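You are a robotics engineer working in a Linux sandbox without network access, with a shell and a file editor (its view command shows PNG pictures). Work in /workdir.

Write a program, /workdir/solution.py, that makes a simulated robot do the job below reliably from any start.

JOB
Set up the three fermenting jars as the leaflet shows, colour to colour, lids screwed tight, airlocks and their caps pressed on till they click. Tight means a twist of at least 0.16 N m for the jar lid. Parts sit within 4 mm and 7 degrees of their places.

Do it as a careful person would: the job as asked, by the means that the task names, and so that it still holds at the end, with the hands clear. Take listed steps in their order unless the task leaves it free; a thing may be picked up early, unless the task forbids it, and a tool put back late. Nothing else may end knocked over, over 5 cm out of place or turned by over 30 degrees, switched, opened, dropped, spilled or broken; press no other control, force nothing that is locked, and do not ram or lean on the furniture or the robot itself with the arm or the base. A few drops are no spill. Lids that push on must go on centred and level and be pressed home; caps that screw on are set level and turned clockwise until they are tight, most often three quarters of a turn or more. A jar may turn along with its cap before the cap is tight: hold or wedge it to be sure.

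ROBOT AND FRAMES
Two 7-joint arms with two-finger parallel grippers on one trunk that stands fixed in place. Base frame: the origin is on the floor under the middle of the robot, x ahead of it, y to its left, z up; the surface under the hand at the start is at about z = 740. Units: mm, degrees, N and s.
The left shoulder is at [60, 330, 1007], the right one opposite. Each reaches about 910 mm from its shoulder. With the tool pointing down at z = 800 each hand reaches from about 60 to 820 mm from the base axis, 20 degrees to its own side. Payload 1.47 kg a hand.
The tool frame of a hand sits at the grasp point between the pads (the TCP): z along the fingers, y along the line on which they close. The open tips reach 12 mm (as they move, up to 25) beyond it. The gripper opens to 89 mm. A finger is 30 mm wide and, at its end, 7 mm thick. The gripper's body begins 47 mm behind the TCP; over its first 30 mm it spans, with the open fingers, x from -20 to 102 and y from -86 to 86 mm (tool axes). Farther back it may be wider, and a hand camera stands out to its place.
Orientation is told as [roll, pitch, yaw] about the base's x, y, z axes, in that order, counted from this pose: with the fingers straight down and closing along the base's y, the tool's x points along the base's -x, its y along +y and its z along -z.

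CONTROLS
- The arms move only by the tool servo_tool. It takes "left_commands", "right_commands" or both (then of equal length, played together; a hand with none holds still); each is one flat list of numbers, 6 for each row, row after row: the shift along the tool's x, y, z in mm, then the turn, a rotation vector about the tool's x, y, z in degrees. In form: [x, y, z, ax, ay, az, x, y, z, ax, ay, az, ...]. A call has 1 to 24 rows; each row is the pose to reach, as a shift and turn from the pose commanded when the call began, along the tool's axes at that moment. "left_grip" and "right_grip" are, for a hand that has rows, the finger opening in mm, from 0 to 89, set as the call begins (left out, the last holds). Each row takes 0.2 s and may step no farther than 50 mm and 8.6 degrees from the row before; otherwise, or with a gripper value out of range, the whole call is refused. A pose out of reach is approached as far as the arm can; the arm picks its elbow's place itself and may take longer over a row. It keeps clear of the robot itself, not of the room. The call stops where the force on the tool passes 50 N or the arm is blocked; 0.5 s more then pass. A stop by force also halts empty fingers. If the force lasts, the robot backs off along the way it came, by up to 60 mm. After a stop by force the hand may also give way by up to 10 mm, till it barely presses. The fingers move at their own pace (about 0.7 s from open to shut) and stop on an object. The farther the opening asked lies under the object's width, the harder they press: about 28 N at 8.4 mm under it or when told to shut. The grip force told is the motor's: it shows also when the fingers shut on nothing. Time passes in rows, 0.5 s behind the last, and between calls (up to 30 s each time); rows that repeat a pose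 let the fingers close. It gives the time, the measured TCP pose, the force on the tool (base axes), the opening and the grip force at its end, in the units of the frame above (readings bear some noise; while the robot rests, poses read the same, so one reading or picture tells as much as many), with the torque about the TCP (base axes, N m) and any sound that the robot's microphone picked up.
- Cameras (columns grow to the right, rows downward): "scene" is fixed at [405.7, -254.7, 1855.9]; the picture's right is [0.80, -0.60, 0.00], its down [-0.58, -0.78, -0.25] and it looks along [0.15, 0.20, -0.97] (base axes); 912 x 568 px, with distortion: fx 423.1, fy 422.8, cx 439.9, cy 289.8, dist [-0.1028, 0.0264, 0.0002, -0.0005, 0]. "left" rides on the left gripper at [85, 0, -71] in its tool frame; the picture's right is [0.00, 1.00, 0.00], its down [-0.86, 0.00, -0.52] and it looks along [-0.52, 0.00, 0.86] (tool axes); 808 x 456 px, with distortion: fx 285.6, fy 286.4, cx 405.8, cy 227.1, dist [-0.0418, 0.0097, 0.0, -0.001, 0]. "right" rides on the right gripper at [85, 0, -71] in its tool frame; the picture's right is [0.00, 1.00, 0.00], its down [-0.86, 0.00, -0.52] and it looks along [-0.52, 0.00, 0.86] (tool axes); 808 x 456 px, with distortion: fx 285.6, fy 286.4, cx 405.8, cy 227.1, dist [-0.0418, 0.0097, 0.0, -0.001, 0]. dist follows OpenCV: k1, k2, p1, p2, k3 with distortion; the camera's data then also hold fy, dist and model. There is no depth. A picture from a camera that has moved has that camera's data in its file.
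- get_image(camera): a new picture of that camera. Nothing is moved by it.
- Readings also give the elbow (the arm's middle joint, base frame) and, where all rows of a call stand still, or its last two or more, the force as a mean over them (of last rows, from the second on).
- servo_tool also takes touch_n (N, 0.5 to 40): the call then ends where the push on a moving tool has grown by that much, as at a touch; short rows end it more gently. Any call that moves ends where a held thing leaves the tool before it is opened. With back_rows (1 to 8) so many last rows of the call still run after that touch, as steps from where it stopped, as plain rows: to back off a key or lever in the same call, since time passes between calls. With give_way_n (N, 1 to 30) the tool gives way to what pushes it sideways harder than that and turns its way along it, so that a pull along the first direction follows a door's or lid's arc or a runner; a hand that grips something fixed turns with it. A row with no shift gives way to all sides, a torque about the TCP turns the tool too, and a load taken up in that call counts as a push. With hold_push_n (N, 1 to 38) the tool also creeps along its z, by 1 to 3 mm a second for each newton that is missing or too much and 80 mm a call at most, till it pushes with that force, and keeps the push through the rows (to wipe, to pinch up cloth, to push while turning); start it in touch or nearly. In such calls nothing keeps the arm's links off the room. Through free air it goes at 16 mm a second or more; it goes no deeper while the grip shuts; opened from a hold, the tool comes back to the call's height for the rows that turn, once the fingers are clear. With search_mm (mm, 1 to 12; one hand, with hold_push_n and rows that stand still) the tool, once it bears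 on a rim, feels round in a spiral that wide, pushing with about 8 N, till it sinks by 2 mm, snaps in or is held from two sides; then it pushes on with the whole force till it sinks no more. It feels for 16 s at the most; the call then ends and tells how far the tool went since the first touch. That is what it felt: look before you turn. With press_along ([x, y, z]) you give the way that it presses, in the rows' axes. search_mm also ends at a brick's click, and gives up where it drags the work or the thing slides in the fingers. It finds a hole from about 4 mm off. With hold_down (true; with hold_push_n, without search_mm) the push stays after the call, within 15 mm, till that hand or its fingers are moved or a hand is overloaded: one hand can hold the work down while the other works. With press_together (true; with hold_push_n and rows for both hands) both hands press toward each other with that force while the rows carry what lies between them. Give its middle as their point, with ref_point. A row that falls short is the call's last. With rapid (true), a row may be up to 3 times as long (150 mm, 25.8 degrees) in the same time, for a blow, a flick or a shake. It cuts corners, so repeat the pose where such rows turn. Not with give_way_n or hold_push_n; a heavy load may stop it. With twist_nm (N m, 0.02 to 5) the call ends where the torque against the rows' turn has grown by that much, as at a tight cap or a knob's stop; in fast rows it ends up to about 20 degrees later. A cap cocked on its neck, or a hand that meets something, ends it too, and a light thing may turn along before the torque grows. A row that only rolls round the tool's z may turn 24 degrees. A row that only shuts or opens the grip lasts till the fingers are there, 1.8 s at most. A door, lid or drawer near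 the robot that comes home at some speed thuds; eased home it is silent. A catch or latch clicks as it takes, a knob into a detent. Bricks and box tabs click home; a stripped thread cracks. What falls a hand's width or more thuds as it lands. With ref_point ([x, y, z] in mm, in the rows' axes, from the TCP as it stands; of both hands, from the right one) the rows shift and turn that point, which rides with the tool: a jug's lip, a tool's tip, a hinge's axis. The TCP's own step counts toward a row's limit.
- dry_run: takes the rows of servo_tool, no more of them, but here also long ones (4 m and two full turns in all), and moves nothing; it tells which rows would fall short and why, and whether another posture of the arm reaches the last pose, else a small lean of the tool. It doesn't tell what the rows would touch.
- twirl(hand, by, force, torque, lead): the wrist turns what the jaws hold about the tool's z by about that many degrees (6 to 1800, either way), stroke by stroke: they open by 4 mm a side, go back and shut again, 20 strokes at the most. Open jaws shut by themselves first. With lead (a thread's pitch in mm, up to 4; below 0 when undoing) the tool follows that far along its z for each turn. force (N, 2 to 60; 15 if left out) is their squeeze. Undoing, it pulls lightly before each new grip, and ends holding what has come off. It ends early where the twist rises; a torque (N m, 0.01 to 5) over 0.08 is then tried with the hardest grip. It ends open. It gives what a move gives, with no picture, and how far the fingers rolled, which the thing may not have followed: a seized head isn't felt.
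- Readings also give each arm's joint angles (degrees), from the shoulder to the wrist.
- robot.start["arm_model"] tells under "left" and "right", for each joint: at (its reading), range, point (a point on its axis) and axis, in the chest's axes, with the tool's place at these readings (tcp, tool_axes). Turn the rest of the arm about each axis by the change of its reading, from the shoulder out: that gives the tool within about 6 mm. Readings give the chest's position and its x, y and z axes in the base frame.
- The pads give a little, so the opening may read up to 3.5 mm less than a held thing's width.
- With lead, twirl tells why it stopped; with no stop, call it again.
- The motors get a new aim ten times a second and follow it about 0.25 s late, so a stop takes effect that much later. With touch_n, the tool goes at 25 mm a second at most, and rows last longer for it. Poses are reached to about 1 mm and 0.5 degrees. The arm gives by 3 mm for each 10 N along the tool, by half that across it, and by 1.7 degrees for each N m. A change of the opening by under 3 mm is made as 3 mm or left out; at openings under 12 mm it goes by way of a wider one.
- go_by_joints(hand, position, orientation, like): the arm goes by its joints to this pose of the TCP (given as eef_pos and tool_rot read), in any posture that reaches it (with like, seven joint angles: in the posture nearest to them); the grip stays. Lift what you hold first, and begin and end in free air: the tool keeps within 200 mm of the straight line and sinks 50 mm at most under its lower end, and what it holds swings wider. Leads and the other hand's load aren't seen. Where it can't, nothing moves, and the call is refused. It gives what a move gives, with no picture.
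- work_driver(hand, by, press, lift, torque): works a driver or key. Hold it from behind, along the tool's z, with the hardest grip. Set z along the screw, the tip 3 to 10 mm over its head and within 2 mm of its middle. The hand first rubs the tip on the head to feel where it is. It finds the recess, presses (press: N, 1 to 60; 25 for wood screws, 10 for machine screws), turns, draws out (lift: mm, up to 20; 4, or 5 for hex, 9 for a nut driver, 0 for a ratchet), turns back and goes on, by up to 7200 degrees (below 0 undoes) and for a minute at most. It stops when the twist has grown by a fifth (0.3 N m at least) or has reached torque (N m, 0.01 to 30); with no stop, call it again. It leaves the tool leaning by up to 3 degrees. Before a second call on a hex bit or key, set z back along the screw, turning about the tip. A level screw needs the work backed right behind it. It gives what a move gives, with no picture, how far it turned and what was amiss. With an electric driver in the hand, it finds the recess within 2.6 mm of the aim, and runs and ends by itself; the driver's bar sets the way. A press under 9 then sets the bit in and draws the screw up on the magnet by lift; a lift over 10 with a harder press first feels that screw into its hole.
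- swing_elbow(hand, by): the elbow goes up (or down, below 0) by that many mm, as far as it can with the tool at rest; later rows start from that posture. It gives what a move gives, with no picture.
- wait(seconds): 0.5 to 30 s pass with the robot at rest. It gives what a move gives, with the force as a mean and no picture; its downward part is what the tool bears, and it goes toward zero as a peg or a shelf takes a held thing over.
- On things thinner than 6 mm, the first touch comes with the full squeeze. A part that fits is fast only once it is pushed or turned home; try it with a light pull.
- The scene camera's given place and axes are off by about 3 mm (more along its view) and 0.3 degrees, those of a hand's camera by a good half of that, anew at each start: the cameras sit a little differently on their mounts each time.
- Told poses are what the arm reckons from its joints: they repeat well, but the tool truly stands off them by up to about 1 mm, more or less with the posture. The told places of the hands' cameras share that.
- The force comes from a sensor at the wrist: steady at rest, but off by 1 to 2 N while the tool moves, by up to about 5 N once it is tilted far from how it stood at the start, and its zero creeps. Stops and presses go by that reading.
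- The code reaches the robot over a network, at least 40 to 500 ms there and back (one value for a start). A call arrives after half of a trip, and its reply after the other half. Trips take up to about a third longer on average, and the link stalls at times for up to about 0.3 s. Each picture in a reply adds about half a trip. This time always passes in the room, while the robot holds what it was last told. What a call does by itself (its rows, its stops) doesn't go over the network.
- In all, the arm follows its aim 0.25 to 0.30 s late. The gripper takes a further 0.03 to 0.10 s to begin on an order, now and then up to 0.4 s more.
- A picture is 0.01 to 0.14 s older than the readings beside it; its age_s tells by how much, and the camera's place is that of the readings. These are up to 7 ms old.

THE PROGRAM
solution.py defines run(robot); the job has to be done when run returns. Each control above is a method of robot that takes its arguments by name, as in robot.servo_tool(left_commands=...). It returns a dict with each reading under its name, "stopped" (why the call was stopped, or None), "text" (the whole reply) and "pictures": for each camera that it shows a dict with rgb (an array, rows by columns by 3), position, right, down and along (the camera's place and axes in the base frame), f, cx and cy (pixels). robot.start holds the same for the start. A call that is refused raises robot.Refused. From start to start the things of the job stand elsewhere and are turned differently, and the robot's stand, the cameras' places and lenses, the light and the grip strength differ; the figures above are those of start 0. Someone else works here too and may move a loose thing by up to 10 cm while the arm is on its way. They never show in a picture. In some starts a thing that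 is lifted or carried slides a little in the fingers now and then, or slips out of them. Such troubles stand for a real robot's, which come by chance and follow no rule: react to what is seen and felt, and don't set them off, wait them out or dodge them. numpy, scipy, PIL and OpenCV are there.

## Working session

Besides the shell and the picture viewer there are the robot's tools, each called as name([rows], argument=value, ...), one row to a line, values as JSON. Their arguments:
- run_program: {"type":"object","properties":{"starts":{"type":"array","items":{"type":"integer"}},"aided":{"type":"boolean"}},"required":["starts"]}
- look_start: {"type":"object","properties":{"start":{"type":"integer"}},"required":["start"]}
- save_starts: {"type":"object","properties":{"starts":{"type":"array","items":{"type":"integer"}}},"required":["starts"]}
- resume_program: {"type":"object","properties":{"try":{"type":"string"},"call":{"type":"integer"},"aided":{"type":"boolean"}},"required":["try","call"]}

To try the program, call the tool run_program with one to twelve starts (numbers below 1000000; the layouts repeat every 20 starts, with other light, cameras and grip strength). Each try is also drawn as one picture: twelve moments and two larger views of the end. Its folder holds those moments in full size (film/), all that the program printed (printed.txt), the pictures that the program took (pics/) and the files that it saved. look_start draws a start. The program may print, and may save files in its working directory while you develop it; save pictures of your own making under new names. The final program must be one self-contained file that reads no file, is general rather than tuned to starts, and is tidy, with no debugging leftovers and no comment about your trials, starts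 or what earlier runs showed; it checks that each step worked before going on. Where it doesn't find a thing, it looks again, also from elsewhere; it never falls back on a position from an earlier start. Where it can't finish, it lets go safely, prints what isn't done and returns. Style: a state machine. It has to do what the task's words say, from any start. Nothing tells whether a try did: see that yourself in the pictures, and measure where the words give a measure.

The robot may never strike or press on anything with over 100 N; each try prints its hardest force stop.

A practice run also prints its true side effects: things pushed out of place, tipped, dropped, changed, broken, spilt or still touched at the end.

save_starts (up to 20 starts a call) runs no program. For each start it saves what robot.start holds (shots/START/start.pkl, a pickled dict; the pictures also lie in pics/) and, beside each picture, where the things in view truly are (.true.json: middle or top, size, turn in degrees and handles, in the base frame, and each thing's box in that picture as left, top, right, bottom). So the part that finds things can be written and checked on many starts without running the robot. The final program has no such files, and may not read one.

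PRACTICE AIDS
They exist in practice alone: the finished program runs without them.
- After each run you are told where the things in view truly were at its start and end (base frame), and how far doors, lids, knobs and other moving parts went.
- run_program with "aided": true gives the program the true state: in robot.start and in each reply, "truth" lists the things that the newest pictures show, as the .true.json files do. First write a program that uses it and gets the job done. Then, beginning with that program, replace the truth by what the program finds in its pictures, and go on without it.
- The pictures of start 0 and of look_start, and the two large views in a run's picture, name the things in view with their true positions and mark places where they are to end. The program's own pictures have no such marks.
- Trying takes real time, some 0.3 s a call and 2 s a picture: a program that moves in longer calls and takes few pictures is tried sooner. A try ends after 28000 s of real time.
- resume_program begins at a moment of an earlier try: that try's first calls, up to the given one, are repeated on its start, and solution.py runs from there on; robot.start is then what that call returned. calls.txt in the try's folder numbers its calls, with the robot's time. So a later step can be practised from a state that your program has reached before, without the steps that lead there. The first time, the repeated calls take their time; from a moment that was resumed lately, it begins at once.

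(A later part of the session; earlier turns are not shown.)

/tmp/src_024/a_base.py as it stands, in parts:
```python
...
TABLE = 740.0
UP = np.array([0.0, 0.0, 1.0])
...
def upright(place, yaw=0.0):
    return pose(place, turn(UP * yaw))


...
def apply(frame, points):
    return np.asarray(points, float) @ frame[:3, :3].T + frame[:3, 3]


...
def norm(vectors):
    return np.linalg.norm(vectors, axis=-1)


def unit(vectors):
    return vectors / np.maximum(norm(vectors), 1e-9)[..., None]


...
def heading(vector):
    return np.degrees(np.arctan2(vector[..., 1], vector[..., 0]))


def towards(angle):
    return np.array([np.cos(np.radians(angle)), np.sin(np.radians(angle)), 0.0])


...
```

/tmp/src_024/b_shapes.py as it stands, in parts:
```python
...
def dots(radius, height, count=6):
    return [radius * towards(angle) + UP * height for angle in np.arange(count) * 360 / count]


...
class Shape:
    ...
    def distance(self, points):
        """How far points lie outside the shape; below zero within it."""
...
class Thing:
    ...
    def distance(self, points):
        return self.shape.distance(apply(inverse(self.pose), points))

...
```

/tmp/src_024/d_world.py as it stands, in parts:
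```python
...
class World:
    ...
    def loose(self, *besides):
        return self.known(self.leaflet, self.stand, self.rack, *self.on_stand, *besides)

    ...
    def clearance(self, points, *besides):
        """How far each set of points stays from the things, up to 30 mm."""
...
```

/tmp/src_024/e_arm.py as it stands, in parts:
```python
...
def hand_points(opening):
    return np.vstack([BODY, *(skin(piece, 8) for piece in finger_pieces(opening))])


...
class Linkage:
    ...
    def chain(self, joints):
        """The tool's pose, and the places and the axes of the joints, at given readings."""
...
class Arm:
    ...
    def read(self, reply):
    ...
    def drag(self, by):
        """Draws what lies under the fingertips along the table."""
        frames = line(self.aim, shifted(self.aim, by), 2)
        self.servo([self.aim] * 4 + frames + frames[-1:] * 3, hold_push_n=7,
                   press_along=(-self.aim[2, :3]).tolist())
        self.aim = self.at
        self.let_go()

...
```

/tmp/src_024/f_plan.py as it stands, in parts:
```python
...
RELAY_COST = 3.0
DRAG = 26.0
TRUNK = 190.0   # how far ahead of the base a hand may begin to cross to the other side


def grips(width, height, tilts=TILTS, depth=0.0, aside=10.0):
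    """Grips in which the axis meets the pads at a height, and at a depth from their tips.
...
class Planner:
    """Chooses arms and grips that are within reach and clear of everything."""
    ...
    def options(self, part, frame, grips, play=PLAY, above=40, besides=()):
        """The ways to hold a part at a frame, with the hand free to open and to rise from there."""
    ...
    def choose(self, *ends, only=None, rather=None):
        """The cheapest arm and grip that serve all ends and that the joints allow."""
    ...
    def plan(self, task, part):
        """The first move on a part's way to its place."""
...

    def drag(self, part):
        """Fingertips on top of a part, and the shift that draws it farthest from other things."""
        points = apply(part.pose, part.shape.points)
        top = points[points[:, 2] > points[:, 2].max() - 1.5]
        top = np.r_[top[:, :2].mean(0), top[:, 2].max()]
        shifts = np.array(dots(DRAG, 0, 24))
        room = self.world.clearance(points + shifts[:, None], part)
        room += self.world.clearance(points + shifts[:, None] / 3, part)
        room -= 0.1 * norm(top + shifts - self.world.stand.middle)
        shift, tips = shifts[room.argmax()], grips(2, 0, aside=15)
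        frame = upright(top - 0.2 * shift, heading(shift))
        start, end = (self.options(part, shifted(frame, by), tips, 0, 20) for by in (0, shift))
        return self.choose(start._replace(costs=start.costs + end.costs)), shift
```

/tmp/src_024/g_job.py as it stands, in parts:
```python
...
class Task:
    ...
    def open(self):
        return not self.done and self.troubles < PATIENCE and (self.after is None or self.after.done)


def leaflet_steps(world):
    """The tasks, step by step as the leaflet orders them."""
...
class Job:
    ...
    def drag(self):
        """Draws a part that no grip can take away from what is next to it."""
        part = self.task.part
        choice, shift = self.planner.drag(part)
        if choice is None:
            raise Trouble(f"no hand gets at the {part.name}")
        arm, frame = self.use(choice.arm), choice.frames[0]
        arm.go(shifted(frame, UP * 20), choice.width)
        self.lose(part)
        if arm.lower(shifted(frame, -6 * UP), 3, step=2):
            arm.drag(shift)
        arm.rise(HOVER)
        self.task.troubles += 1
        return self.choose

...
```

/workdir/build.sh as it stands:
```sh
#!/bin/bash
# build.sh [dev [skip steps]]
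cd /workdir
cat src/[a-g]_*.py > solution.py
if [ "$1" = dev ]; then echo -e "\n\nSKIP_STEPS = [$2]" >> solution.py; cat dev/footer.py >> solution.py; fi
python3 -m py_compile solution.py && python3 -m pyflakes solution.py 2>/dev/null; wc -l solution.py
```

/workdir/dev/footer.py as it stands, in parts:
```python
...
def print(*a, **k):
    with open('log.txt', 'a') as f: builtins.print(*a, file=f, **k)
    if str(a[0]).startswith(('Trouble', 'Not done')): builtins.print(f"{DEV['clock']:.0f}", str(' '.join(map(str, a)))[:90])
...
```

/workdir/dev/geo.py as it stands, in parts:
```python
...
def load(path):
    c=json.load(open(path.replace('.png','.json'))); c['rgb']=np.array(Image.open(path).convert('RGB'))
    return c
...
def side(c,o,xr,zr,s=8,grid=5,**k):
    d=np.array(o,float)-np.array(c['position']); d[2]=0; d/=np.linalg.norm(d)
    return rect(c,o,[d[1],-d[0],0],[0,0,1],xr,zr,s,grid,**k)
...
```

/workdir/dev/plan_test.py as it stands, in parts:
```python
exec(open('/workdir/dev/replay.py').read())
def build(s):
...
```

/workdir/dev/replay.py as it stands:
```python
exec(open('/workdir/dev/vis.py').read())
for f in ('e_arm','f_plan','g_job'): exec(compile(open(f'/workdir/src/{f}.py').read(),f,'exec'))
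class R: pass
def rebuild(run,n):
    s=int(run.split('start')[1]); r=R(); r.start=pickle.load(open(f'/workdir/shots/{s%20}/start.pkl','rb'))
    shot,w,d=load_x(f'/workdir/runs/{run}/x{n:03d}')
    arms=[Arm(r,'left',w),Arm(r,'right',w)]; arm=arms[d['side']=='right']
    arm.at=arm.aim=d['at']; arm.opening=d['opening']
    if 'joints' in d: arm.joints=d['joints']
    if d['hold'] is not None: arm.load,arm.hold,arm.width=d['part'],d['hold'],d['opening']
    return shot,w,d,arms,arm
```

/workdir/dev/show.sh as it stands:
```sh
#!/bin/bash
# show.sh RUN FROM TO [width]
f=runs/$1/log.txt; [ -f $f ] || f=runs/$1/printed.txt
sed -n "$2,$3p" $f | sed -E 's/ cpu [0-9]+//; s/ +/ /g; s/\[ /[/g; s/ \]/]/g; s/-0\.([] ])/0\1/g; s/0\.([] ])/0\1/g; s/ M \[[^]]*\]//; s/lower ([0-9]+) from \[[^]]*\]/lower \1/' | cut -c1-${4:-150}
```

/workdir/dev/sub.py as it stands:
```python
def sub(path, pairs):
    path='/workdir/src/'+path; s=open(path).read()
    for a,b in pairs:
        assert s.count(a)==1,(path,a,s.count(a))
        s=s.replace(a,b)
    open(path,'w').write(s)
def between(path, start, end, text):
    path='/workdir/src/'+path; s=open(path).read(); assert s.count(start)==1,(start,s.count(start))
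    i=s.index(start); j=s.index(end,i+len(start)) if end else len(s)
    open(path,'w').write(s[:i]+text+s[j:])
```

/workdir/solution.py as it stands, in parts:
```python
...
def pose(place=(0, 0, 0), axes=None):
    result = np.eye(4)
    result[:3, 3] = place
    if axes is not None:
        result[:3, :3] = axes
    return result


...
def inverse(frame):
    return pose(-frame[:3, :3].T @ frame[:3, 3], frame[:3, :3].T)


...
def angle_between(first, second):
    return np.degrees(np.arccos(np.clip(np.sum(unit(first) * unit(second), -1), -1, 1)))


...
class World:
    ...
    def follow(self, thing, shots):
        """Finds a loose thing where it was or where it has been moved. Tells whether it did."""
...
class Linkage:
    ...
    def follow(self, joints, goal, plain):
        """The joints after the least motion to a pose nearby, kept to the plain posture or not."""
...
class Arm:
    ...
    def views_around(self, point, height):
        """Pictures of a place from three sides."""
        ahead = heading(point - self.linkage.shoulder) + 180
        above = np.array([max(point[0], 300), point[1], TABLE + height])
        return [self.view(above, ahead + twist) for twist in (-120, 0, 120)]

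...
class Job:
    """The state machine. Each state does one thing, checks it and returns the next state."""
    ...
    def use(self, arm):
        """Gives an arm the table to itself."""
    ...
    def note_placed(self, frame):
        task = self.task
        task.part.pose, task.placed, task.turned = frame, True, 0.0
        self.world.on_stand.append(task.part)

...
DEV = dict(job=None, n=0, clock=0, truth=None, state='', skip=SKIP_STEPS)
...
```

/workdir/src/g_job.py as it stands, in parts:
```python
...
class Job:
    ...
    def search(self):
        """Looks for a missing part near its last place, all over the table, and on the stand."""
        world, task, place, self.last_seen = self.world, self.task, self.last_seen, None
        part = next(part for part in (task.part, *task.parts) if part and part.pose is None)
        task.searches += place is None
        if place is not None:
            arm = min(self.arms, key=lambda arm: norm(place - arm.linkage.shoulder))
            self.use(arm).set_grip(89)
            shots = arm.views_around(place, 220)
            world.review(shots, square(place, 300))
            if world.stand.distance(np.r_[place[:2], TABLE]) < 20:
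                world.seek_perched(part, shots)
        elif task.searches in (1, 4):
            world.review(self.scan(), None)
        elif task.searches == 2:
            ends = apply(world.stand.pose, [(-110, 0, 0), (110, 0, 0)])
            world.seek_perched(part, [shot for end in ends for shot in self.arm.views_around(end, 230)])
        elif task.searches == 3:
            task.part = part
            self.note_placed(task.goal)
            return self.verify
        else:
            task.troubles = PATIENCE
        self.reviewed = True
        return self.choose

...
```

```bash
cd /workdir; export OMP_NUM_THREADS=1; cat > dev/reach_test.py <<'E'
exec(open('/workdir/dev/replay.py').read())
shot,w,d,arms,arm=rebuild('024_start216',37)
print('table',w.table.ravel(),'shoulder',arm.linkage.shoulder)
P=Planner(w,arms); tasks=list(itertools.chain(*leaflet_steps(w)))
for t in w.loose(): t.pose=None
for task in tasks:
    if task.support.pose is None and task.after: task.support.pose=[t for t in tasks if task.support in t.parts][0].goal
keep=[t.pose for t in w.things]
for task in [tasks[i] for i in (0,3,6,9,12,15,18,19)]:
    part=task.parts[0]; out=[]
    for t,f in zip(w.things,keep): t.pose=f
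    for t in tasks[tasks.index(task):]:
        for q in t.parts: q.pose=None
    for r in (850,860,870,880,890,900,910,920):
        place=np.r_[(arm.linkage.shoulder+r*towards(7))[:2],TABLE]
        part.pose=upright(place,37)@part.shape.rest
        c=P.plan(task,part)
        if c: out.append(f"{r}:{'via' if c.spot is not None else 'grip'}")
        else:
            c,shift=P.drag(part); out.append(f"{r}:"+(f"drag{shift@towards(7):.0f}" if c else '-'))
    print(part.name,*out,flush=True)
E
time python3 dev/reach_test.py; sed -n 104,114p runs/024_start216/log.txt | cut -c1-170; grep -h -B3 -A3 " drag " runs/0[12]*/log.txt | cut -c1-170 | head -40
```

```text
table [ 226. 1066. -696.  588.] shoulder [  59.77  330.02 1006.9 ]
cabbage jar 850:grip 860:grip 870:via 880:via 890:via 900:- 910:- 920:-
weight 850:grip 860:grip 870:grip 880:grip 890:- 900:- 910:- 920:-
green lid 850:grip 860:grip 870:grip 880:grip 890:- 900:- 910:- 920:-
green airlock 850:via 860:via 870:via 880:via 890:- 900:- 910:- 920:-
bell 850:grip 860:grip 870:grip 880:grip 890:- 900:- 910:- 920:-
green cap 850:grip 860:grip 870:grip 880:grip 890:- 900:- 910:- 920:-
slate 850:grip 860:grip 870:grip 880:- 890:- 900:- 910:- 920:-
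tamper 850:grip 860:grip 870:grip 880:grip 890:grip 900:- 910:- 920:-
      seek green lid [937. 430.] 0.60
   364 search l [937.5 430.2 959.7] yaw -54 lean 52 o 88.9 j [4, 73, -36, 33, 48, 29, 103]
   364 make_way l [937.5 430.2 959.7] yaw -54 lean 52 o 88.9 j [4, 73, -36, 33, 48, 29, 103]
Trouble: no hand gets at the green lid
   368 recover l [937.6 430.6 971.8] yaw -54 lean 52 o 88.9 j [4, 73, -36, 31, 47, 31, 104]
      elbow [  4.  73. -36.  31.  47.  31. 104.] -> [  1.  70. -23.  34.  32.  28. 108.]
      seek green lid [937. 431.] 0.60
   390 search l [936.3 430.8 960.1] yaw -54 lean 52 o 88.9 j [2, 69, -22, 37, 32, 25, 107]
   390 make_way l [936.3 430.8 960.1] yaw -54 lean 52 o 88.9 j [2, 69, -22, 37, 32, 25, 107]
Trouble: no hand gets at the green lid
   394 recover l [936.7 430.9 972.3] yaw -54 lean 52 o 88.9 j [1, 69, -22, 36, 31, 26, 108]
   139 recover r [ 580.7 -321.4  964.7] yaw 125 lean 11 o 64.1 j [-16, 4, 15, 115, 9, 53, 48]
      seek orange cap [ 585. -309.] 0.68 TIPPED 180
   153 search r [ 582.9 -318.2  960. ] yaw -59 lean 0 o 88.7 j [-33, 13, 37, 105, -8, 65, -114]
## drag orange cap from [ 585.2 -308.9  745.7] tipped 180 by [ 6.7 25.1  0. ]
      lower 3 from [ 0.  -0.7 25.7] to [0.3 0.8 6.4] touch True  F [-0.3  0.8  0.4] M [-0.12, -0.05, 0.0] o 1.2
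      * ['stopped in row 3 (right hand): the held thing left the tool; the commanded pose is now the measured one']
Trouble: the right arm did not get there (stopped in row 3 (right hand): the held thing left the tool; the commanded pose is now the measured one)
--
      x42 measure green lid True 0.69 moved [-1.7 -1.6 -0. ] [-0. -0.  0.] true-est [-0.1  1.4 -0.3]
      seek orange cap [403. 279.] 0.58 TIPPED 90
   395 search l [400.1 280.3 960.7] yaw -68 lean 0 o 88.4 j [-21, -27, 26, 141, 13, 64, 109]
## drag orange cap from [402.9 278.7 759.6] tipped 90 by [ 13.  -22.5   0. ]
      lower 3 from [-0.5 -0.2 25.1] to [0.4 0.6 5.7] touch True  F [-0.9  0.   0.2] M [-0.01, -0.13, -0.01] o 2.9
   412 drag l [414.2 260.5 866.8] yaw 165 lean 0 o 2.0 j [0, -12, 12, 148, 3, 44, -6]
      seek orange cap [401. 251.] 0.76
   426 search l [403.3 278.  959.8] yaw -69 lean 0 o 88.7 j [-26, -28, 31, 140, 15, 64, 106]
== 426 cpu 43 orange cap at [400.7 251.3 745.7] -> orange airlock: right w 39.4 cost 0.7 leans [0, 0] psi [0, 1]
--
      x49 measure green lid True 0.63 moved [0.  1.4 0. ] [ 0.  -0.  -0.1] true-est [-0.  -0.2 -0.3]
      seek orange cap [274. 320.] 0.43 TIPPED 90
   475 search l [522.9  47.6 960.9] yaw -92 lean 0 o 88.7 j [28, 14, 4, 100, -1, 66, 121]
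## drag orange cap from [273.7 320.3 759.6] tipped 90 by [ 18.4 -18.4   0. ]
      lower 3 from [ 0.3 -0.7 24.6] to [ 0.2 -0.   5. ] touch True  F [-0.3  0.3 -0.1] M [-0.02, 0.0, 0.02] o 0.9
   490 drag l [284.3 305.7 868.3] yaw 180 lean 15 o 2.0 j [17, -30, -13, 159, -5, 65, 10]
      elbow [ 30. -50. -23. 160. -17.  74. -51.] -> [ 14. -46. -10. 161.  -6.  72. -61.]
      elbow [  26.  -58.  -18.  159.  -16.   79. -103.] -> [  25.  -58.  -17.  160.  -15.   78. -104.]
      elbow [-35. -64.  28. 158.  25.  83.  71.] -> [-14. -58.  13. 160.  11.  77.  87.]
--
      x63 measure weight True 0.68 moved [-0.9 -1.  -0. ] [0. 0. 0.] true-est [ 0.5  0.6 -0.6]
      seek purple lid [545. 101.] 0.69 true-est [ 0.3 -0.1 -0.3]
   620 search l [525.2  43.8 959.7] yaw -92 lean 0 o 88.7 j [38, 15, -7, 100, 2, 66, 119]
## drag purple lid from [544.7 101.1 751.3] tipped 0 by [-13.  -22.5   0. ]
      lower 3 from [ 0.2 -0.8 26.2] to [-0.   1.   5.9] touch True  F [-0.3  0.   0. ] M [0.03, -0.08, 0.0] o 2.3
   638 drag l [534.5  84.2 849.5] yaw 150 lean 0 o 2.0 j [23, 20, 5, 111, -3, 48, -1]
      x66 measure orange lid True 0.62 moved [-4.6 -2.2  0. ] [ 0. -0. -0.]
      x66 measure orange cap True 0.69 moved [ 0.9 -0.8 -0. ] [0. 0. 0.]
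      seek purple lid [534.  81.] 0.71 TIPPED 180 true-est [ 0.3  0.1 -0.2]
--
      x71 measure orange lid True 0.61 moved [ 0.9 -1.7  0. ] [-0. -0. -0.]
      seek purple lid [555. 402.] 0.68 true-est [ 0.   0.2 -0.3]
real	0m9.972s
user	0m9.666s
sys	0m0.128s
```

```bash
cd /workdir; export OMP_NUM_THREADS=1; python3 - <<'E'
exec(open('dev/sub.py').read())
between('f_plan.py','    def drag(self, part):',None,'''    def drag_shift(self, part):
        """The shift that draws a part into easy reach, away from other things and toward the stand."""
        points, shifts = apply(part.pose, part.shape.points), np.array(dots(DRAG, 0, 24))
        far = np.min([norm(part.middle + shifts - arm.linkage.shoulder) for arm in self.arms], 0)
        room = sum(self.world.clearance(points + share * shifts[:, None], part) for share in (1 / 3, 1))
        room -= 0.1 * norm(part.middle + shifts - self.world.stand.middle) + 2 * far.clip(EASY_REACH)
        return shifts[room.argmax()]

    def drag(self, part, shift):
        """Fingertips that draw a part along: on its top or, if that is too far, on its nearer side."""
        points, tips = apply(part.pose, part.shape.points), grips(2, 0, aside=15)
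        top = points[points[:, 2] > points[:, 2].max() - 1.5].mean(0)
        for ahead in np.arange(-5, 0.85 * np.max((points - top) @ unit(shift)), 2.5):
            plumb = top + ahead * unit(shift) - UP * np.arange(-2, 30, 0.5)[:, None]
            for place in plumb[part.distance(plumb) < 0.1][:1]:
                frames = (upright(place + by, heading(shift)) for by in (0, shift))
                start, end = (self.options(part, frame, tips, 0, 20) for frame in frames)
                choice = self.choose(start._replace(costs=start.costs + end.costs))
                if choice:
                    return choice
        return None
''')
sub('f_plan.py',[("DRAG = 26.0\n","DRAG = 26.0\nEASY_REACH = 860.0\n")])
sub('g_job.py',[('''        """Draws a part that no grip can take away from what is next to it."""
        part = self.task.part
        choice, shift = self.planner.drag(part)
''','''        """Draws a part that no grip can take nearer, or away from what is next to it."""
        part = self.task.part
        shift = self.planner.drag_shift(part)
        choice = self.planner.drag(part, shift)
''')])
E
sed -i 's/c,shift=P.drag(part); out.append(f"{r}:"+(f"drag{shift@towards(7):.0f}" if c else/shift=P.drag_shift(part); c=P.drag(part,shift); out.append(f"{r}:"+(f"drag{shift@towards(7):.0f}@{(c.frames[0]@inverse(c.grip))[:3,3]-place}" if c else/; s/(850,860,870,880,890,900,910,920)/(880,885,890,895,900,905,910,920)/' dev/reach_test.py; sed -i '1a np.set_printoptions(precision=0)' dev/reach_test.py; time python3 dev/reach_test.py; ls dev; grep -n "drag" dev/*.py | grep -v reach_test | cut -c1-220
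```

```text
table [ 226. 1066. -696.  588.] shoulder [  60.  330. 1007.]
cabbage jar 880:via 885:via 890:via 895:via 900:drag-26@[-10.  -3.  76.] 905:drag-26@[-14.  -4.  76.] 910:drag-26@[-19.  -5.  76.] 920:-
weight 880:grip 885:grip 890:drag-26@[-5. -1. 24.] 895:drag-26@[-12.  -3.   9.] 900:- 905:- 910:- 920:-
green lid 880:grip 885:drag-26@[-0.  0. 22.] 890:drag-26@[-5. -1. 22.] 895:drag-26@[-12.  -3.  14.] 900:drag-26@[-17.  -5.  14.] 905:- 910:- 920:-
green airlock 880:via 885:drag-26@[ 2.  8. 33.] 890:drag-26@[-2.  6. 32.] 895:drag-26@[-10.   4.  31.] 900:drag-26@[-14.   3.  29.] 905:drag-26@[-19.   2.  27.] 910:- 920:-
bell 880:grip 885:grip 890:drag-26@[-2. -1. 31.] 895:drag-26@[-7. -2. 31.] 900:- 905:- 910:- 920:-
green cap 880:grip 885:drag-26@[-2. -1. 12.] 890:drag-26@[-7. -2. 12.] 895:drag-26@[-12.  -3.  12.] 900:- 905:- 910:- 920:-
slate 880:drag-26@[-7. -2. 60.] 885:- 890:- 895:drag-26@[-7. -2. 60.] 900:- 905:- 910:- 920:-
tamper 880:grip 885:grip 890:grip 895:grip 900:drag-26@[  0.   0. 117.] 905:drag-26@[ -5.  -1. 117.] 910:drag-26@[-10.  -3. 117.] 920:-
arm0.py
dims.py
drops.py
drops2.py
droptest.sh
footer.py
geo.py
plan_test.py
reach_test.py
replay.py
search_test.py
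sheet.py
show.sh
stats.py
sub.py
survey_test.py
tr.sh
vis.py
worlds
xlib.py
dev/drops.py:17:        t.parts = [t.parts[rng.integers(len(t.parts))]]; t.left, t.t0 = ROUNDS, 0; t.dragged = 0
dev/drops.py:29:    task.left -= 1; task.dragged = 0
dev/drops.py:42:    if DRAGS and part.pose is not None and task.left < ROUNDS and not task.dragged and DEV['rng'].random() < DRAGS:
dev/drops.py:43:        task.dragged, task.part = 1, part
dev/drops.py:44:        print(f"## drag {part.name} from {part.middle} tipped {part.tipped:.0f} by {self.planner.drag(part)[1]}")
dev/drops.py:45:        return self.drag
dev/footer.py:105:for name in 'survey search choose plan make_way take_back drag approach grasp set_down carry seat release fasten screw press verify inspect recover finish'.split():
real	0m12.194s
user	0m12.051s
sys	0m0.104s
```

```bash
cd /workdir; cat > dev/fardrag.py <<'E'


# ---- dev: drags every far part as if the arm were barely long enough
_pdrag = Planner.drag
def pdrag(self, part, shift):
    global REACH_MARGIN
    best, margin = None, 6.0
    while margin < 130:
        REACH_MARGIN = margin
        c = _pdrag(self, part, shift)
        if c: best = c
        elif best: break
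        margin += 6
    REACH_MARGIN = 6.0
    if best: print(f"## drag {part.name} from {part.middle} by {shift} at {(best.frames[0] @ inverse(best.grip))[:3,3] - part.pose[:3,3]} lean {angle_between(best.frames[0][:3,2], -UP):.0f} margin {margin}")
    return best
Planner.drag = pdrag
def far_choose(self):
    if self.last_seen is not None: return self.search
    if DEV.get('was'):
        part, middle = DEV.pop('was')
        print('##   ->', part.name, 'LOST' if part.pose is None else f"moved {part.middle - middle} tipped {part.tipped:.0f}")
    if 'far' not in DEV:
        r = lambda p: min(norm((p.middle - a.linkage.shoulder)[:2]) for a in self.arms)
        DEV['far'] = sorted([p for p in self.world.loose() if r(p) > 775], key=r)[-4:]
    if not DEV['far']: return self.finish
    part = DEV['far'].pop()
    self.task = next(t for t in self.tasks if part in t.parts); self.task.part = part
    arm = min(self.arms, key=lambda arm: norm(part.middle - arm.linkage.shoulder))
    self.world.follow(part, self.use(arm).views_around(part.middle, 220))
    DEV['was'] = part, part.middle
    return self.drag
Job.choose = far_choose
Job.report = lambda self: None
E
./build.sh dev; cat dev/fardrag.py >> solution.py; python3 -m py_compile solution.py && echo ok
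```

```text
2296 solution.py
ok
```

run_program(starts=[18,13,8,12])

```text
start 18: the program ran to its end; ended at 206 s after 73 calls; force stops 0; side effects: none; picture: runs/025_start18/film.png
truly, at the start (base frame, mm): jar stand middle [569.0, 68.0, 755.0], turned -91.0 degrees; cabbage jar middle [638.0, 346.0, 778.0], turned 93.0 degrees; pickling weight middle [548.0, 566.0, 752.0], turned -101.0 degrees; airlock bell middle [479.0, 92.0, 755.0], turned -150.0 degrees; beetroot jar middle [707.0, 477.0, 778.0], turned -175.0 degrees; pickling weight middle [686.0, 266.0, 752.0], turned 35.0 degrees; airlock bell middle [560.0, -159.0, 755.0], turned 99.0 degrees; carrot jar middle [778.0, 91.0, 778.0], turned 114.0 degrees; pickling weight middle [914.0, 399.0, 752.0], turned -3.0 degrees; airlock bell middle [531.0, -283.0, 755.0], turned -43.0 degrees; wooden tamper middle [657.0, 84.0, 799.0], turned -15.0 degrees; date slate middle [661.0, 8.0, 770.0], turned -121.0 degrees; jar lid middle [426.0, 174.0, 751.0], turned 161.0 degrees; airlock cup middle [409.0, -31.0, 757.0], turned 105.0 degrees; airlock cap middle [619.0, -182.0, 746.0], turned -145.0 degrees; jar lid middle [723.0, 345.0, 751.0], turned 78.0 degrees
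truly, at the end (base frame, mm): jar stand middle [569.0, 68.0, 755.0], turned -91.0 degrees; cabbage jar middle [638.0, 346.0, 778.0], turned 93.0 degrees; pickling weight middle [548.0, 566.0, 752.0], turned -101.0 degrees; airlock bell middle [479.0, 92.0, 755.0], turned -150.0 degrees; pickling weight middle [686.0, 266.0, 752.0], turned 35.0 degrees; airlock bell middle [560.0, -159.0, 755.0], turned 99.0 degrees; carrot jar middle [778.0, 91.0, 778.0], turned 114.0 degrees; pickling weight middle [892.0, 399.0, 752.0], turned -3.0 degrees; airlock bell middle [531.0, -283.0, 755.0], turned -43.0 degrees; wooden tamper middle [657.0, 84.0, 799.0], turned -15.0 degrees; date slate middle [661.0, 8.0, 770.0], turned -121.0 degrees; jar lid middle [426.0, 174.0, 751.0], turned 161.0 degrees; airlock cup middle [409.0, -31.0, 757.0], turned 105.0 degrees; airlock cap middle [619.0, -182.0, 746.0], turned -145.0 degrees; airlock cup middle [694.0, -441.0, 757.0], turned -50.0 degrees; airlock cap middle [466.0, -249.0, 746.0], turned -17.0 degrees

start 13: the program ran to its end; ended at 255 s after 95 calls; force stops 0; side effects: none; picture: runs/025_start13/film.png
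truly, at the start (base frame, mm): jar stand middle [517.0, -60.0, 755.0], turned -2.0 degrees; cabbage jar middle [567.0, 61.0, 778.0], turned -13.0 degrees; pickling weight middle [666.0, 52.0, 752.0], turned -172.0 degrees; airlock bell middle [604.0, -363.0, 755.0], turned 116.0 degrees; beetroot jar middle [702.0, 401.0, 778.0], turned 176.0 degrees; pickling weight middle [926.0, 237.0, 752.0], turned 82.0 degrees; airlock bell middle [796.0, -273.0, 755.0], turned 8.0 degrees; carrot jar middle [585.0, 265.0, 778.0], turned -72.0 degrees; pickling weight middle [427.0, 62.0, 752.0], turned 6.0 degrees; airlock bell middle [573.0, -155.0, 755.0], turned 148.0 degrees; wooden tamper middle [708.0, -233.0, 799.0], turned 33.0 degrees; date slate middle [510.0, -173.0, 770.0], turned 95.0 degrees; jar lid middle [342.0, 187.0, 751.0], turned -89.0 degrees; airlock cup middle [839.0, -449.0, 757.0], turned -39.0 degrees; airlock cap middle [492.0, -295.0, 746.0], turned 3.0 degrees; jar lid middle [459.0, 175.0, 751.0], turned -101.0 degrees
truly, at the end (base frame, mm): jar stand middle [517.0, -60.0, 755.0], turned -2.0 degrees; cabbage jar middle [567.0, 61.0, 778.0], turned -13.0 degrees; pickling weight middle [666.0, 52.0, 752.0], turned -172.0 degrees; airlock bell middle [604.0, -363.0, 755.0], turned 116.0 degrees; beetroot jar middle [702.0, 401.0, 778.0], turned 176.0 degrees; pickling weight middle [932.0, 238.0, 752.0], turned 79.0 degrees; airlock bell middle [796.0, -273.0, 755.0], turned 8.0 degrees; carrot jar middle [585.0, 265.0, 778.0], turned -72.0 degrees; pickling weight middle [427.0, 62.0, 752.0], turned 6.0 degrees; airlock bell middle [573.0, -155.0, 755.0], turned 148.0 degrees; wooden tamper middle [708.0, -233.0, 799.0], turned 33.0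 degrees; date slate middle [510.0, -173.0, 770.0], turned 95.0 degrees; jar lid middle [342.0, 187.0, 751.0], turned -89.0 degrees; airlock cup middle [827.0, -453.0, 757.0], turned -138.0 degrees; airlock cap middle [492.0, -295.0, 746.0], turned 3.0 degrees; jar lid middle [459.0, 175.0, 751.0], turned -101.0 degrees

start 8: the program ran to its end; ended at 262 s after 103 calls; force stops 0; side effects: none; picture: runs/025_start8/film.png
truly, at the start (base frame, mm): jar stand middle [533.0, -67.0, 755.0], turned -94.0 degrees; cabbage jar middle [738.0, -47.0, 778.0], turned 35.0 degrees; pickling weight middle [681.0, 57.0, 752.0], turned -29.0 degrees; airlock bell middle [744.0, -191.0, 755.0], turned -54.0 degrees; beetroot jar middle [610.0, 171.0, 778.0], turned -69.0 degrees; pickling weight middle [539.0, 278.0, 752.0], turned 57.0 degrees; airlock bell middle [745.0, -115.0, 755.0], turned 156.0 degrees; carrot jar middle [664.0, 447.0, 778.0], turned -20.0 degrees; pickling weight middle [470.0, 198.0, 752.0], turned -139.0 degrees; airlock bell middle [640.0, -392.0, 755.0], turned -151.0 degrees; wooden tamper middle [431.0, -169.0, 799.0], turned 116.0 degrees; date slate middle [737.0, 249.0, 770.0], turned -91.0 degrees; jar lid middle [625.0, 267.0, 751.0], turned -112.0 degrees; airlock cup middle [655.0, -170.0, 757.0], turned -81.0 degrees; airlock cap middle [841.0, -472.0, 746.0], turned -99.0 degrees; jar lid middle [876.0, 260.0, 751.0], turned 167.0 degrees
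truly, at the end (base frame, mm): jar stand middle [533.0, -67.0, 755.0], turned -94.0 degrees; cabbage jar middle [738.0, -47.0, 778.0], turned 35.0 degrees; pickling weight middle [681.0, 57.0, 752.0], turned -29.0 degrees; airlock bell middle [744.0, -191.0, 755.0], turned -54.0 degrees; beetroot jar middle [610.0, 171.0, 778.0], turned -69.0 degrees; pickling weight middle [539.0, 278.0, 752.0], turned 57.0 degrees; airlock bell middle [745.0, -115.0, 755.0], turned 156.0 degrees; carrot jar middle [664.0, 447.0, 778.0], turned -20.0 degrees; pickling weight middle [470.0, 198.0, 752.0], turned -139.0 degrees; airlock bell middle [640.0, -392.0, 755.0], turned -151.0 degrees; wooden tamper middle [431.0, -169.0, 799.0], turned 116.0 degrees; date slate middle [737.0, 249.0, 770.0], turned -91.0 degrees; jar lid middle [625.0, 267.0, 751.0], turned -112.0 degrees; airlock cup middle [655.0, -170.0, 757.0], turned -81.0 degrees; airlock cap middle [830.0, -449.0, 746.0], turned -99.0 degrees; jar lid middle [851.0, 259.0, 751.0], turned 167.0 degrees

start 12: the program ran to its end; ended at 267 s after 104 calls; force stops 0; side effects: none; picture: runs/025_start12/film.png
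truly, at the start (base frame, mm): jar stand middle [486.0, -72.0, 755.0], turned 6.0 degrees; cabbage jar middle [358.0, 143.0, 778.0], turned -133.0 degrees; pickling weight middle [705.0, 73.0, 752.0], turned -87.0 degrees; airlock bell middle [648.0, -186.0, 755.0], turned -75.0 degrees; beetroot jar middle [806.0, 151.0, 778.0], turned 133.0 degrees; pickling weight middle [557.0, 376.0, 752.0], turned -128.0 degrees; airlock bell middle [649.0, -384.0, 755.0], turned 25.0 degrees; carrot jar middle [487.0, 50.0, 778.0], turned -3.0 degrees; pickling weight middle [673.0, 175.0, 752.0], turned 110.0 degrees; airlock bell middle [879.0, -445.0, 755.0], turned 114.0 degrees; wooden tamper middle [700.0, -97.0, 799.0], turned -57.0 degrees; date slate middle [634.0, 51.0, 770.0], turned -107.0 degrees; jar lid middle [728.0, 326.0, 751.0], turned -73.0 degrees; airlock cup middle [560.0, -469.0, 757.0], turned 173.0 degrees; airlock cap middle [579.0, -627.0, 746.0], turned -45.0 degrees; jar lid middle [579.0, 231.0, 751.0], turned -129.0 degrees
truly, at the end (base frame, mm): jar stand middle [486.0, -72.0, 755.0], turned 6.0 degrees; cabbage jar middle [358.0, 143.0, 778.0], turned -133.0 degrees; pickling weight middle [705.0, 73.0, 752.0], turned -87.0 degrees; airlock bell middle [648.0, -186.0, 755.0], turned -75.0 degrees; beetroot jar middle [806.0, 151.0, 778.0], turned 133.0 degrees; pickling weight middle [557.0, 376.0, 752.0], turned -128.0 degrees; airlock bell middle [649.0, -384.0, 755.0], turned 25.0 degrees; carrot jar middle [487.0, 50.0, 778.0], turned -3.0 degrees; pickling weight middle [673.0, 175.0, 752.0], turned 110.0 degrees; airlock bell middle [864.0, -428.0, 755.0], turned 114.0 degrees; wooden tamper middle [700.0, -97.0, 799.0],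 turned -57.0 degrees; date slate middle [634.0, 51.0, 770.0], turned -107.0 degrees; jar lid middle [728.0, 326.0, 751.0], turned -73.0 degrees; airlock cup middle [560.0, -469.0, 757.0], turned 173.0 degrees; airlock cap middle [579.0, -627.0, 746.0], turned -45.0 degrees; jar lid middle [579.0, 231.0, 751.0], turned -129.0 degrees
```

```bash
cd /workdir; for s in 18 13 8 12; do echo == $s; grep -E "^##|lower| drag |Trouble|\*" runs/025_start$s/log.txt | sed -E 's/ +/ /g' | cut -c1-170; done
```

```text
== 18
## drag weight from [912.6 400.2 752.6] by [-26. 0. 0.] at [-2.5 -0. 23.7] lean 60 margin 42.0
 lower 3 from [-0.4 0.2 26. ] to [0.3 0.3 6.2] touch True F [ 0.8 1.3 -2.1] M [-0.15, -0.31, -0.14] o 0.7
 181 drag l [874.8 405.3 853.3] yaw 165 lean 61 o 7.9 j [-15, 59, 17, 66, 90, 11, -113]
## -> weight moved [-21.4 0.7 0. ] tipped 0
== 13
## drag weight from [925.1 236.8 752.6] by [-26. 0. 0.] at [-10. 0. 8.7] lean 60 margin 30.0
 lower 3 from [-0.1 -0.9 26.5] to [0.1 1. 9.1] touch True F [-0.4 0.4 -0.1] M [-0.02, -0.04, -0.09] o 1.1
 150 drag l [879.2 233.3 829.8] yaw -165 lean 61 o 10.8 j [19, 64, -22, 62, -81, 9, 110]
## -> weight moved [6. 0.9 0. ] tipped 0
## drag green airlock from [ 839.5 -449. 757. ] by [-18.4 18.4 0. ] at [-45.5 37.8 16.5] lean 45 margin 96.0
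 lower 3 from [ 0. -0.4 26.4] to [ 0.2 -0.4 6.7] touch True F [0. 0.3 0.7] M [-0.04, -0.03, -0.02] o 1.5
 226 drag r [ 798.3 -410.8 866.6] yaw -30 lean 45 o 7.9 j [-11, 42, 7, 88, -71, 22, -96]
## -> green airlock moved [-11.7 -4.2 0. ] tipped 0
== 8
## drag purple lid from [875.9 259.2 751.2] by [-26. 0. 0.] at [ 2.5 -0. 22.5] lean 53 margin 66.0
 lower 3 from [ 0. -0.5 25.3] to [0.3 0.4 6.4] touch True F [-0.8 0.1 -0.4] M [-0.06, -0.18, 0.03] o 2.1
 165 drag l [844.4 263.7 854.9] yaw 158 lean 54 o 10.4 j [8, 51, -2, 76, 89, 14, -98]
## -> purple lid moved [-25.1 -1.4 0. ] tipped 0
## drag green cap from [ 840.7 -471.7 745.7] by [-13. 22.5 0. ] at [-1.2 2.2 11.5] lean 60 margin 90.0
 lower 3 from [-0. 0. 25.6] to [ 0.1 -0.4 6.4] touch True F [-0.3 0.1 0.1] M [-0.01, -0.02, -0.04] o 1.5
 236 drag r [ 815.3 -452.8 841.7] yaw -165 lean 61 o 8.0 j [-24, 50, 18, 81, 103, 15, -129]
## -> green cap moved [-11.2 22.8 0. ] tipped 0
== 12
## drag bell from [ 878.1 -444.9 755.3] by [-18.4 18.4 0. ] at [ 3.5 -3.5 30.6] lean 60 margin 60.0
 lower 3 from [ 0.2 -0.2 25.9] to [-0. 0.8 6.3] touch True F [-0.4 0. 0.2] M [0.01, -0.04, 0.0] o 0.0
 167 drag r [ 852.5 -434.9 860.8] yaw -165 lean 61 o 8.0 j [-19, 54, 17, 73, 92, 13, -116]
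## -> bell moved [-15.6 17.2 -0. ] tipped 0
## drag orange lid from [879.9 304.5 751.2] by [-18.4 -18.4 0. ] at [ 3.5 3.5 22.5] lean 60 margin 66.0
 lower 3 from [ 0.6 -0.1 25.8] to [0.5 0.1 5.2] touch True F [0. 0. 1.1] M [-0.01, 0.02, -0.03] o 1.2
 243 drag l [854.3 285.3 852.1] yaw -158 lean 61 o 10.0 j [15, 54, -15, 74, -90, 18, 115]
## -> orange lid moved [-15.9 -18. 0. ] tipped 0
```

```bash
cd /workdir; export OMP_NUM_THREADS=1; python3 - <<'E'
exec(open('dev/sub.py').read())
sub('f_plan.py',[('''                if choice:
                    return choice
        return None
''','''                if choice and part.distance(apply(choice.frames[0], hand_points(2)) + UP).min() > 0:
                    return choice
        return None
''')])
E
python3 dev/reach_test.py | cut -c1-230; ./build.sh dev
```

```text
table [ 226. 1066. -696.  588.] shoulder [  60.  330. 1007.]
cabbage jar 880:via 885:via 890:via 895:via 900:drag-26@[-10.  -3.  76.] 905:drag-26@[-14.  -4.  76.] 910:drag-26@[-19.  -5.  76.] 920:-
weight 880:grip 885:grip 890:drag-26@[-5. -1. 24.] 895:- 900:- 905:- 910:- 920:-
green lid 880:grip 885:drag-26@[-0.  0. 22.] 890:drag-26@[-5. -1. 22.] 895:drag-26@[-14.  -4.  14.] 900:drag-26@[-17.  -5.  14.] 905:- 910:- 920:-
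green airlock 880:via 885:drag-26@[ 2.  8. 33.] 890:drag-26@[-19.   2.  27.] 895:drag-26@[-19.   2.  27.] 900:drag-26@[-14.   3.  29.] 905:drag-26@[-19.   2.  27.] 910:- 920:-
bell 880:grip 885:grip 890:drag-26@[-2. -1. 31.] 895:drag-26@[-7. -2. 31.] 900:- 905:- 910:- 920:-
green cap 880:grip 885:drag-26@[-2. -1. 12.] 890:drag-26@[-7. -2. 12.] 895:drag-26@[-12.  -3.  12.] 900:- 905:- 910:- 920:-
slate 880:drag-26@[-7. -2. 60.] 885:- 890:- 895:drag-26@[-7. -2. 60.] 900:- 905:- 910:- 920:-
tamper 880:grip 885:grip 890:grip 895:grip 900:drag-26@[  0.   0. 117.] 905:drag-26@[ -5.  -1. 117.] 910:drag-26@[-10.  -3. 117.] 920:-
2296 solution.py
```

run_program(starts=[216])

```text
start 216: the program ran to its end; ended at 1046 s after 395 calls; force stops 0; side effects: none; picture: runs/026_start216/film.png
truly, at the start (base frame, mm): jar stand middle [578.0, -25.0, 755.0], turned -92.0 degrees; cabbage jar middle [781.0, 193.0, 778.0], turned 57.0 degrees; pickling weight middle [710.0, 340.0, 752.0], turned -134.0 degrees; airlock bell middle [585.0, -341.0, 755.0], turned 144.0 degrees; beetroot jar middle [597.0, 320.0, 778.0], turned -160.0 degrees; pickling weight middle [513.0, 432.0, 752.0], turned -50.0 degrees; airlock bell middle [812.0, -67.0, 755.0], turned -92.0 degrees; carrot jar middle [688.0, 256.0, 778.0], turned -159.0 degrees; pickling weight middle [448.0, 75.0, 752.0], turned 156.0 degrees; airlock bell middle [478.0, -304.0, 755.0], turned 173.0 degrees; wooden tamper middle [595.0, 207.0, 799.0], turned 138.0 degrees; date slate middle [440.0, 255.0, 770.0], turned -14.0 degrees; jar lid middle [885.0, 378.0, 751.0], turned 122.0 degrees; airlock cup middle [706.0, -84.0, 757.0], turned -152.0 degrees; airlock cap middle [401.0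, -350.0, 746.0], turned 173.0 degrees; jar lid middle [723.0, 94.0, 751.0], turned 96.0 degrees
truly, at the end (base frame, mm): jar stand middle [579.0, -25.0, 755.0], turned -92.0 degrees; cabbage jar middle [587.0, 51.0, 790.0], turned -1.0 degrees; beetroot jar middle [583.0, -25.0, 790.0], turned 87.0 degrees; pickling weight middle [583.0, -27.0, 812.0], turned -76.0 degrees; carrot jar middle [581.0, -101.0, 790.0], turned 88.0 degrees; pickling weight middle [580.0, -100.0, 812.0], turned 117.0 degrees; wooden tamper middle [578.0, -162.0, 811.0], turned 7.0 degrees; date slate middle [589.0, 112.0, 782.0], turned 88.0 degrees; jar lid middle [587.0, 51.0, 828.0], turned -56.0 degrees; airlock cup middle [587.0, 51.0, 865.0], turned 70.0 degrees; airlock cap middle [587.0, 51.0, 898.0], turned 116.0 degrees; jar lid middle [583.0, -25.0, 828.0], turned -33.0 degrees; airlock cup middle [583.0, -25.0, 865.0], turned -55.0 degrees; airlock cap middle [583.0, -25.0, 898.0], turned -100.0 degrees; jar lid middle [581.0, -101.0, 828.0], turned 19.0 degrees; airlock cup middle [581.0, -101.0, 865.0], turned -61.0 degrees
```

```bash
cd /workdir; grep -n "green lid\| drag " runs/026_start216/log.txt | sed -n 2,10p | cut -c1-170; echo; dev/show.sh 024_start216 92 103; grep -n "^ *[0-9]*" runs/024_start216/calls.txt | awk -F'[ \t]+' '1' | sed -n '150,175p' | cut -c1-110; echo; grep -h "in hand tamper" runs/02[46]*/log.txt | cut -c1-90
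```

```text
90:== 313 cpu 23 green lid at [884.5 376.6 751.2] -> cabbage jar: left w 52 cost 1.8 leans [30, 30] psi [-4, -78]
91:      x35 measure green lid True 0.56 moved [0.4 0.3 0. ] [0. 0. 0.]
96:      x36 in hand green lid [ 0.6  0.2  0.8  0.  -0.1  0. ] score 0.56
100:      x37 measure green lid True 0.52 moved [-0.5  0.   0.5] [-0.  0. -0.]
136:== 539 cpu 27 green airlock at [706.3 -85.6 757. ] -> green lid: right w 33.6 cost 6.3 leans [0, 0] psi [7, 18] VIA [385.    7.3 757. ]
146:== 567 cpu 27 green airlock at [400.   39.9 757. ] -> green lid: left w 33.6 cost 2.9 leans [45, 45] psi [-100, 67]
153:      x47 measure green lid True 0.53 moved [0.8 0.5 0.3] [-0.  0.  0.]

 322 verify r [581.1 -102.4 895.2] yaw -175 lean 0 o 22.8 j [1, 25, 27, 99, -13, 59, 27]
== 322 green lid at [884.7 376.9 751.2] -> cabbage jar: left w 52 cost 1.8 leans [30, 30] psi [-4, -78]
 x36 measure green lid True 0.57 moved [-0.1 0.3 0] [0 0 0]
 330 approach l [881.8 376.6 835.1] yaw 180 lean 30 o 65.5 j [7, 69, -25, 46, 34, 40, -17]
 lower 5 to [-0.2 -0.8 0] touch False F [0.6 -0.5 0.3] o 65.5
Trouble: the fingers missed the green lid
 341 recover l [881.4 376.6 834.5] yaw -180 lean 30 o 60.9 j [7, 68, -24, 47, 33, 39, -17]
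== 341 green lid at [884.5 377.2 751.2] -> cabbage jar: left w 52 cost 1.8 leans [30, 30] psi [-4, -78]
 x37 measure green lid False 0.00 moved [0 0 0] [0 0 0]
 seek green lid [937. 430] 0.50
Trouble: the green lid, or something beside it, has been moved
 347 recover l [882.3 377.2 899.3] yaw 180 lean 30 o 65.5 j [6, 64, -25, 43, 30, 46, -15]
150:150 353.2 s servo_tool
151:151 353.5 s get_image
152:152 358.2 s servo_tool
153:153 358.6 s get_image
154:154 363.5 s servo_tool
155:155 363.9 s get_image
156:156 367.8 s servo_tool
157:157 369.2 s servo_tool
158:158 370.8 s swing_elbow
159:159 376.1 s servo_tool
160:160 379.9 s servo_tool
161:161 380.3 s get_image
162:162 385.0 s servo_tool
163:163 385.4 s get_image
164:164 390.3 s servo_tool
165:165 390.6 s get_image
166:166 394.5 s servo_tool
167:167 400.1 s servo_tool
168:168 402.0 s servo_tool
169:169 402.3 s get_image
170:170 404.3 s servo_tool
171:171 407.6 s servo_tool
172:172 409.4 s servo_tool
173:173 412.9 s servo_tool
174:174 413.3 s get_image
175:175 415.2 s servo_tool

      x81 in hand tamper [-0.3  0.  -0.3  0.1  0.6  0. ] score 0.59
      x72 in hand tamper [-0.1 -0.1 -0.2 -0.  -0.   0. ] score 0.46
      x72 in hand tamper [ 0.1 -0.   0.   0.   0.5  0. ] score 0.40
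      x73 in hand tamper [ 0.3 -0.1  0.1  0.1 -0.2  0. ] score 0.44
      x73 in hand tamper [-0.   0.1  0.9  0.   0.9  0. ] score 0.57
      x81 in hand tamper [ 0.1 -0.2 -0.   0.1 -0.3  0. ] score 0.47
      x83 in hand tamper [-0.2 -0.  -0.4  0.1  0.5  0. ] score 0.57
      x78 in hand tamper [-0.2  0.  -0.2 -0.1  0.3 -0. ] score 0.54
      x75 in hand tamper [ 0.1  0.1  0.  -0.1  0.1  0. ] score 0.46
      x77 in hand tamper [ 0.3 -0.1  0.2  0.1 -0.4  0. ] score 0.51
      x107 in hand tamper [-0.2  0.2 -0.4 -0.   0.3 -0. ] score 0.59
      x76 in hand tamper [ 0.5  0.2  0.3  0.   1.  -0. ] score 0.53
      x74 in hand tamper [ 0.4 -0.   0.3  0.2 -0.  -0. ] score 0.72
      x79 in hand tamper [ 0.3 -0.   0.1  0.   0.5 -0. ] score 0.52
```

```bash
cd /workdir; sed -n 144,150p runs/024_start216/calls.txt; ./build.sh dev; python3 - <<'E' >> solution.py
import pickle
s=pickle.load(open('/workdir/shots/16/start.pkl','rb'))
import json,numpy as np
model=json.dumps(s['arm_model'],default=lambda a:np.asarray(a).tolist())
print(f'''

# ---- dev: resumed with jars and weights in place
_run = run
def run(robot):
    if 'arm_model' not in robot.start: robot.start['arm_model'] = {model}
    _run(robot)
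_survey = Job.survey
def survey(self):
    r = _survey(self)
    for step in self.steps[:2]:
        for i, t in enumerate(step):
            t.part = t.parts[i % len(t.parts)]; self.task = t; self.note_placed(t.goal); t.done = True
    self.task = None
    return r
Job.survey = survey
''')
E
python3 -m py_compile solution.py && echo ok
```

```text
144 341.4 s servo_tool
145 343.0 s servo_tool
146 343.4 s get_image
147 345.1 s servo_tool
148 347.0 s servo_tool
149 348.7 s servo_tool
150 353.2 s servo_tool
2296 solution.py
ok
```

resume_program(try="024_start216", call=148)

```text
start 216: the program ran to its end; ended at 1300 s after 334 calls; force stops 0; side effects: none; picture: runs/027_start216/film.png
truly, at the start (base frame, mm): jar stand middle [578.0, -25.0, 755.0], turned -92.0 degrees; cabbage jar middle [781.0, 193.0, 778.0], turned 57.0 degrees; pickling weight middle [710.0, 340.0, 752.0], turned -134.0 degrees; airlock bell middle [585.0, -341.0, 755.0], turned 144.0 degrees; beetroot jar middle [597.0, 320.0, 778.0], turned -160.0 degrees; pickling weight middle [513.0, 432.0, 752.0], turned -50.0 degrees; airlock bell middle [812.0, -67.0, 755.0], turned -92.0 degrees; carrot jar middle [688.0, 256.0, 778.0], turned -159.0 degrees; pickling weight middle [448.0, 75.0, 752.0], turned 156.0 degrees; airlock bell middle [478.0, -304.0, 755.0], turned 173.0 degrees; wooden tamper middle [595.0, 207.0, 799.0], turned 138.0 degrees; date slate middle [440.0, 255.0, 770.0], turned -14.0 degrees; jar lid middle [885.0, 378.0, 751.0], turned 122.0 degrees; airlock cup middle [706.0, -84.0, 757.0], turned -152.0 degrees; airlock cap middle [401.0, -350.0, 746.0], turned 173.0 degrees; jar lid middle [723.0, 94.0, 751.0], turned 96.0 degrees
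truly, at the end (base frame, mm): jar stand middle [578.0, -25.0, 755.0], turned -93.0 degrees; cabbage jar middle [588.0, 52.0, 790.0], turned -2.0 degrees; beetroot jar middle [583.0, -25.0, 790.0], turned 87.0 degrees; pickling weight middle [583.0, -27.0, 812.0], turned -83.0 degrees; carrot jar middle [580.0, -101.0, 790.0], turned 88.0 degrees; pickling weight middle [578.0, -102.0, 812.0], turned 115.0 degrees; wooden tamper middle [576.0, -161.0, 811.0], turned 15.0 degrees; date slate middle [590.0, 113.0, 782.0], turned 87.0 degrees; jar lid middle [588.0, 52.0, 828.0], turned -43.0 degrees; airlock cup middle [588.0, 52.0, 865.0], turned 65.0 degrees; airlock cap middle [588.0, 52.0, 898.0], turned 116.0 degrees; jar lid middle [583.0, -25.0, 827.0], turned -34.0 degrees; airlock cup middle [583.0, -25.0, 865.0], turned -56.0 degrees; airlock cap middle [583.0, -25.0, 898.0], turned -102.0 degrees; jar lid middle [580.0, -101.0, 828.0], turned 26.0 degrees; airlock cup middle [580.0, -101.0, 865.0], turned -62.0 degrees
```

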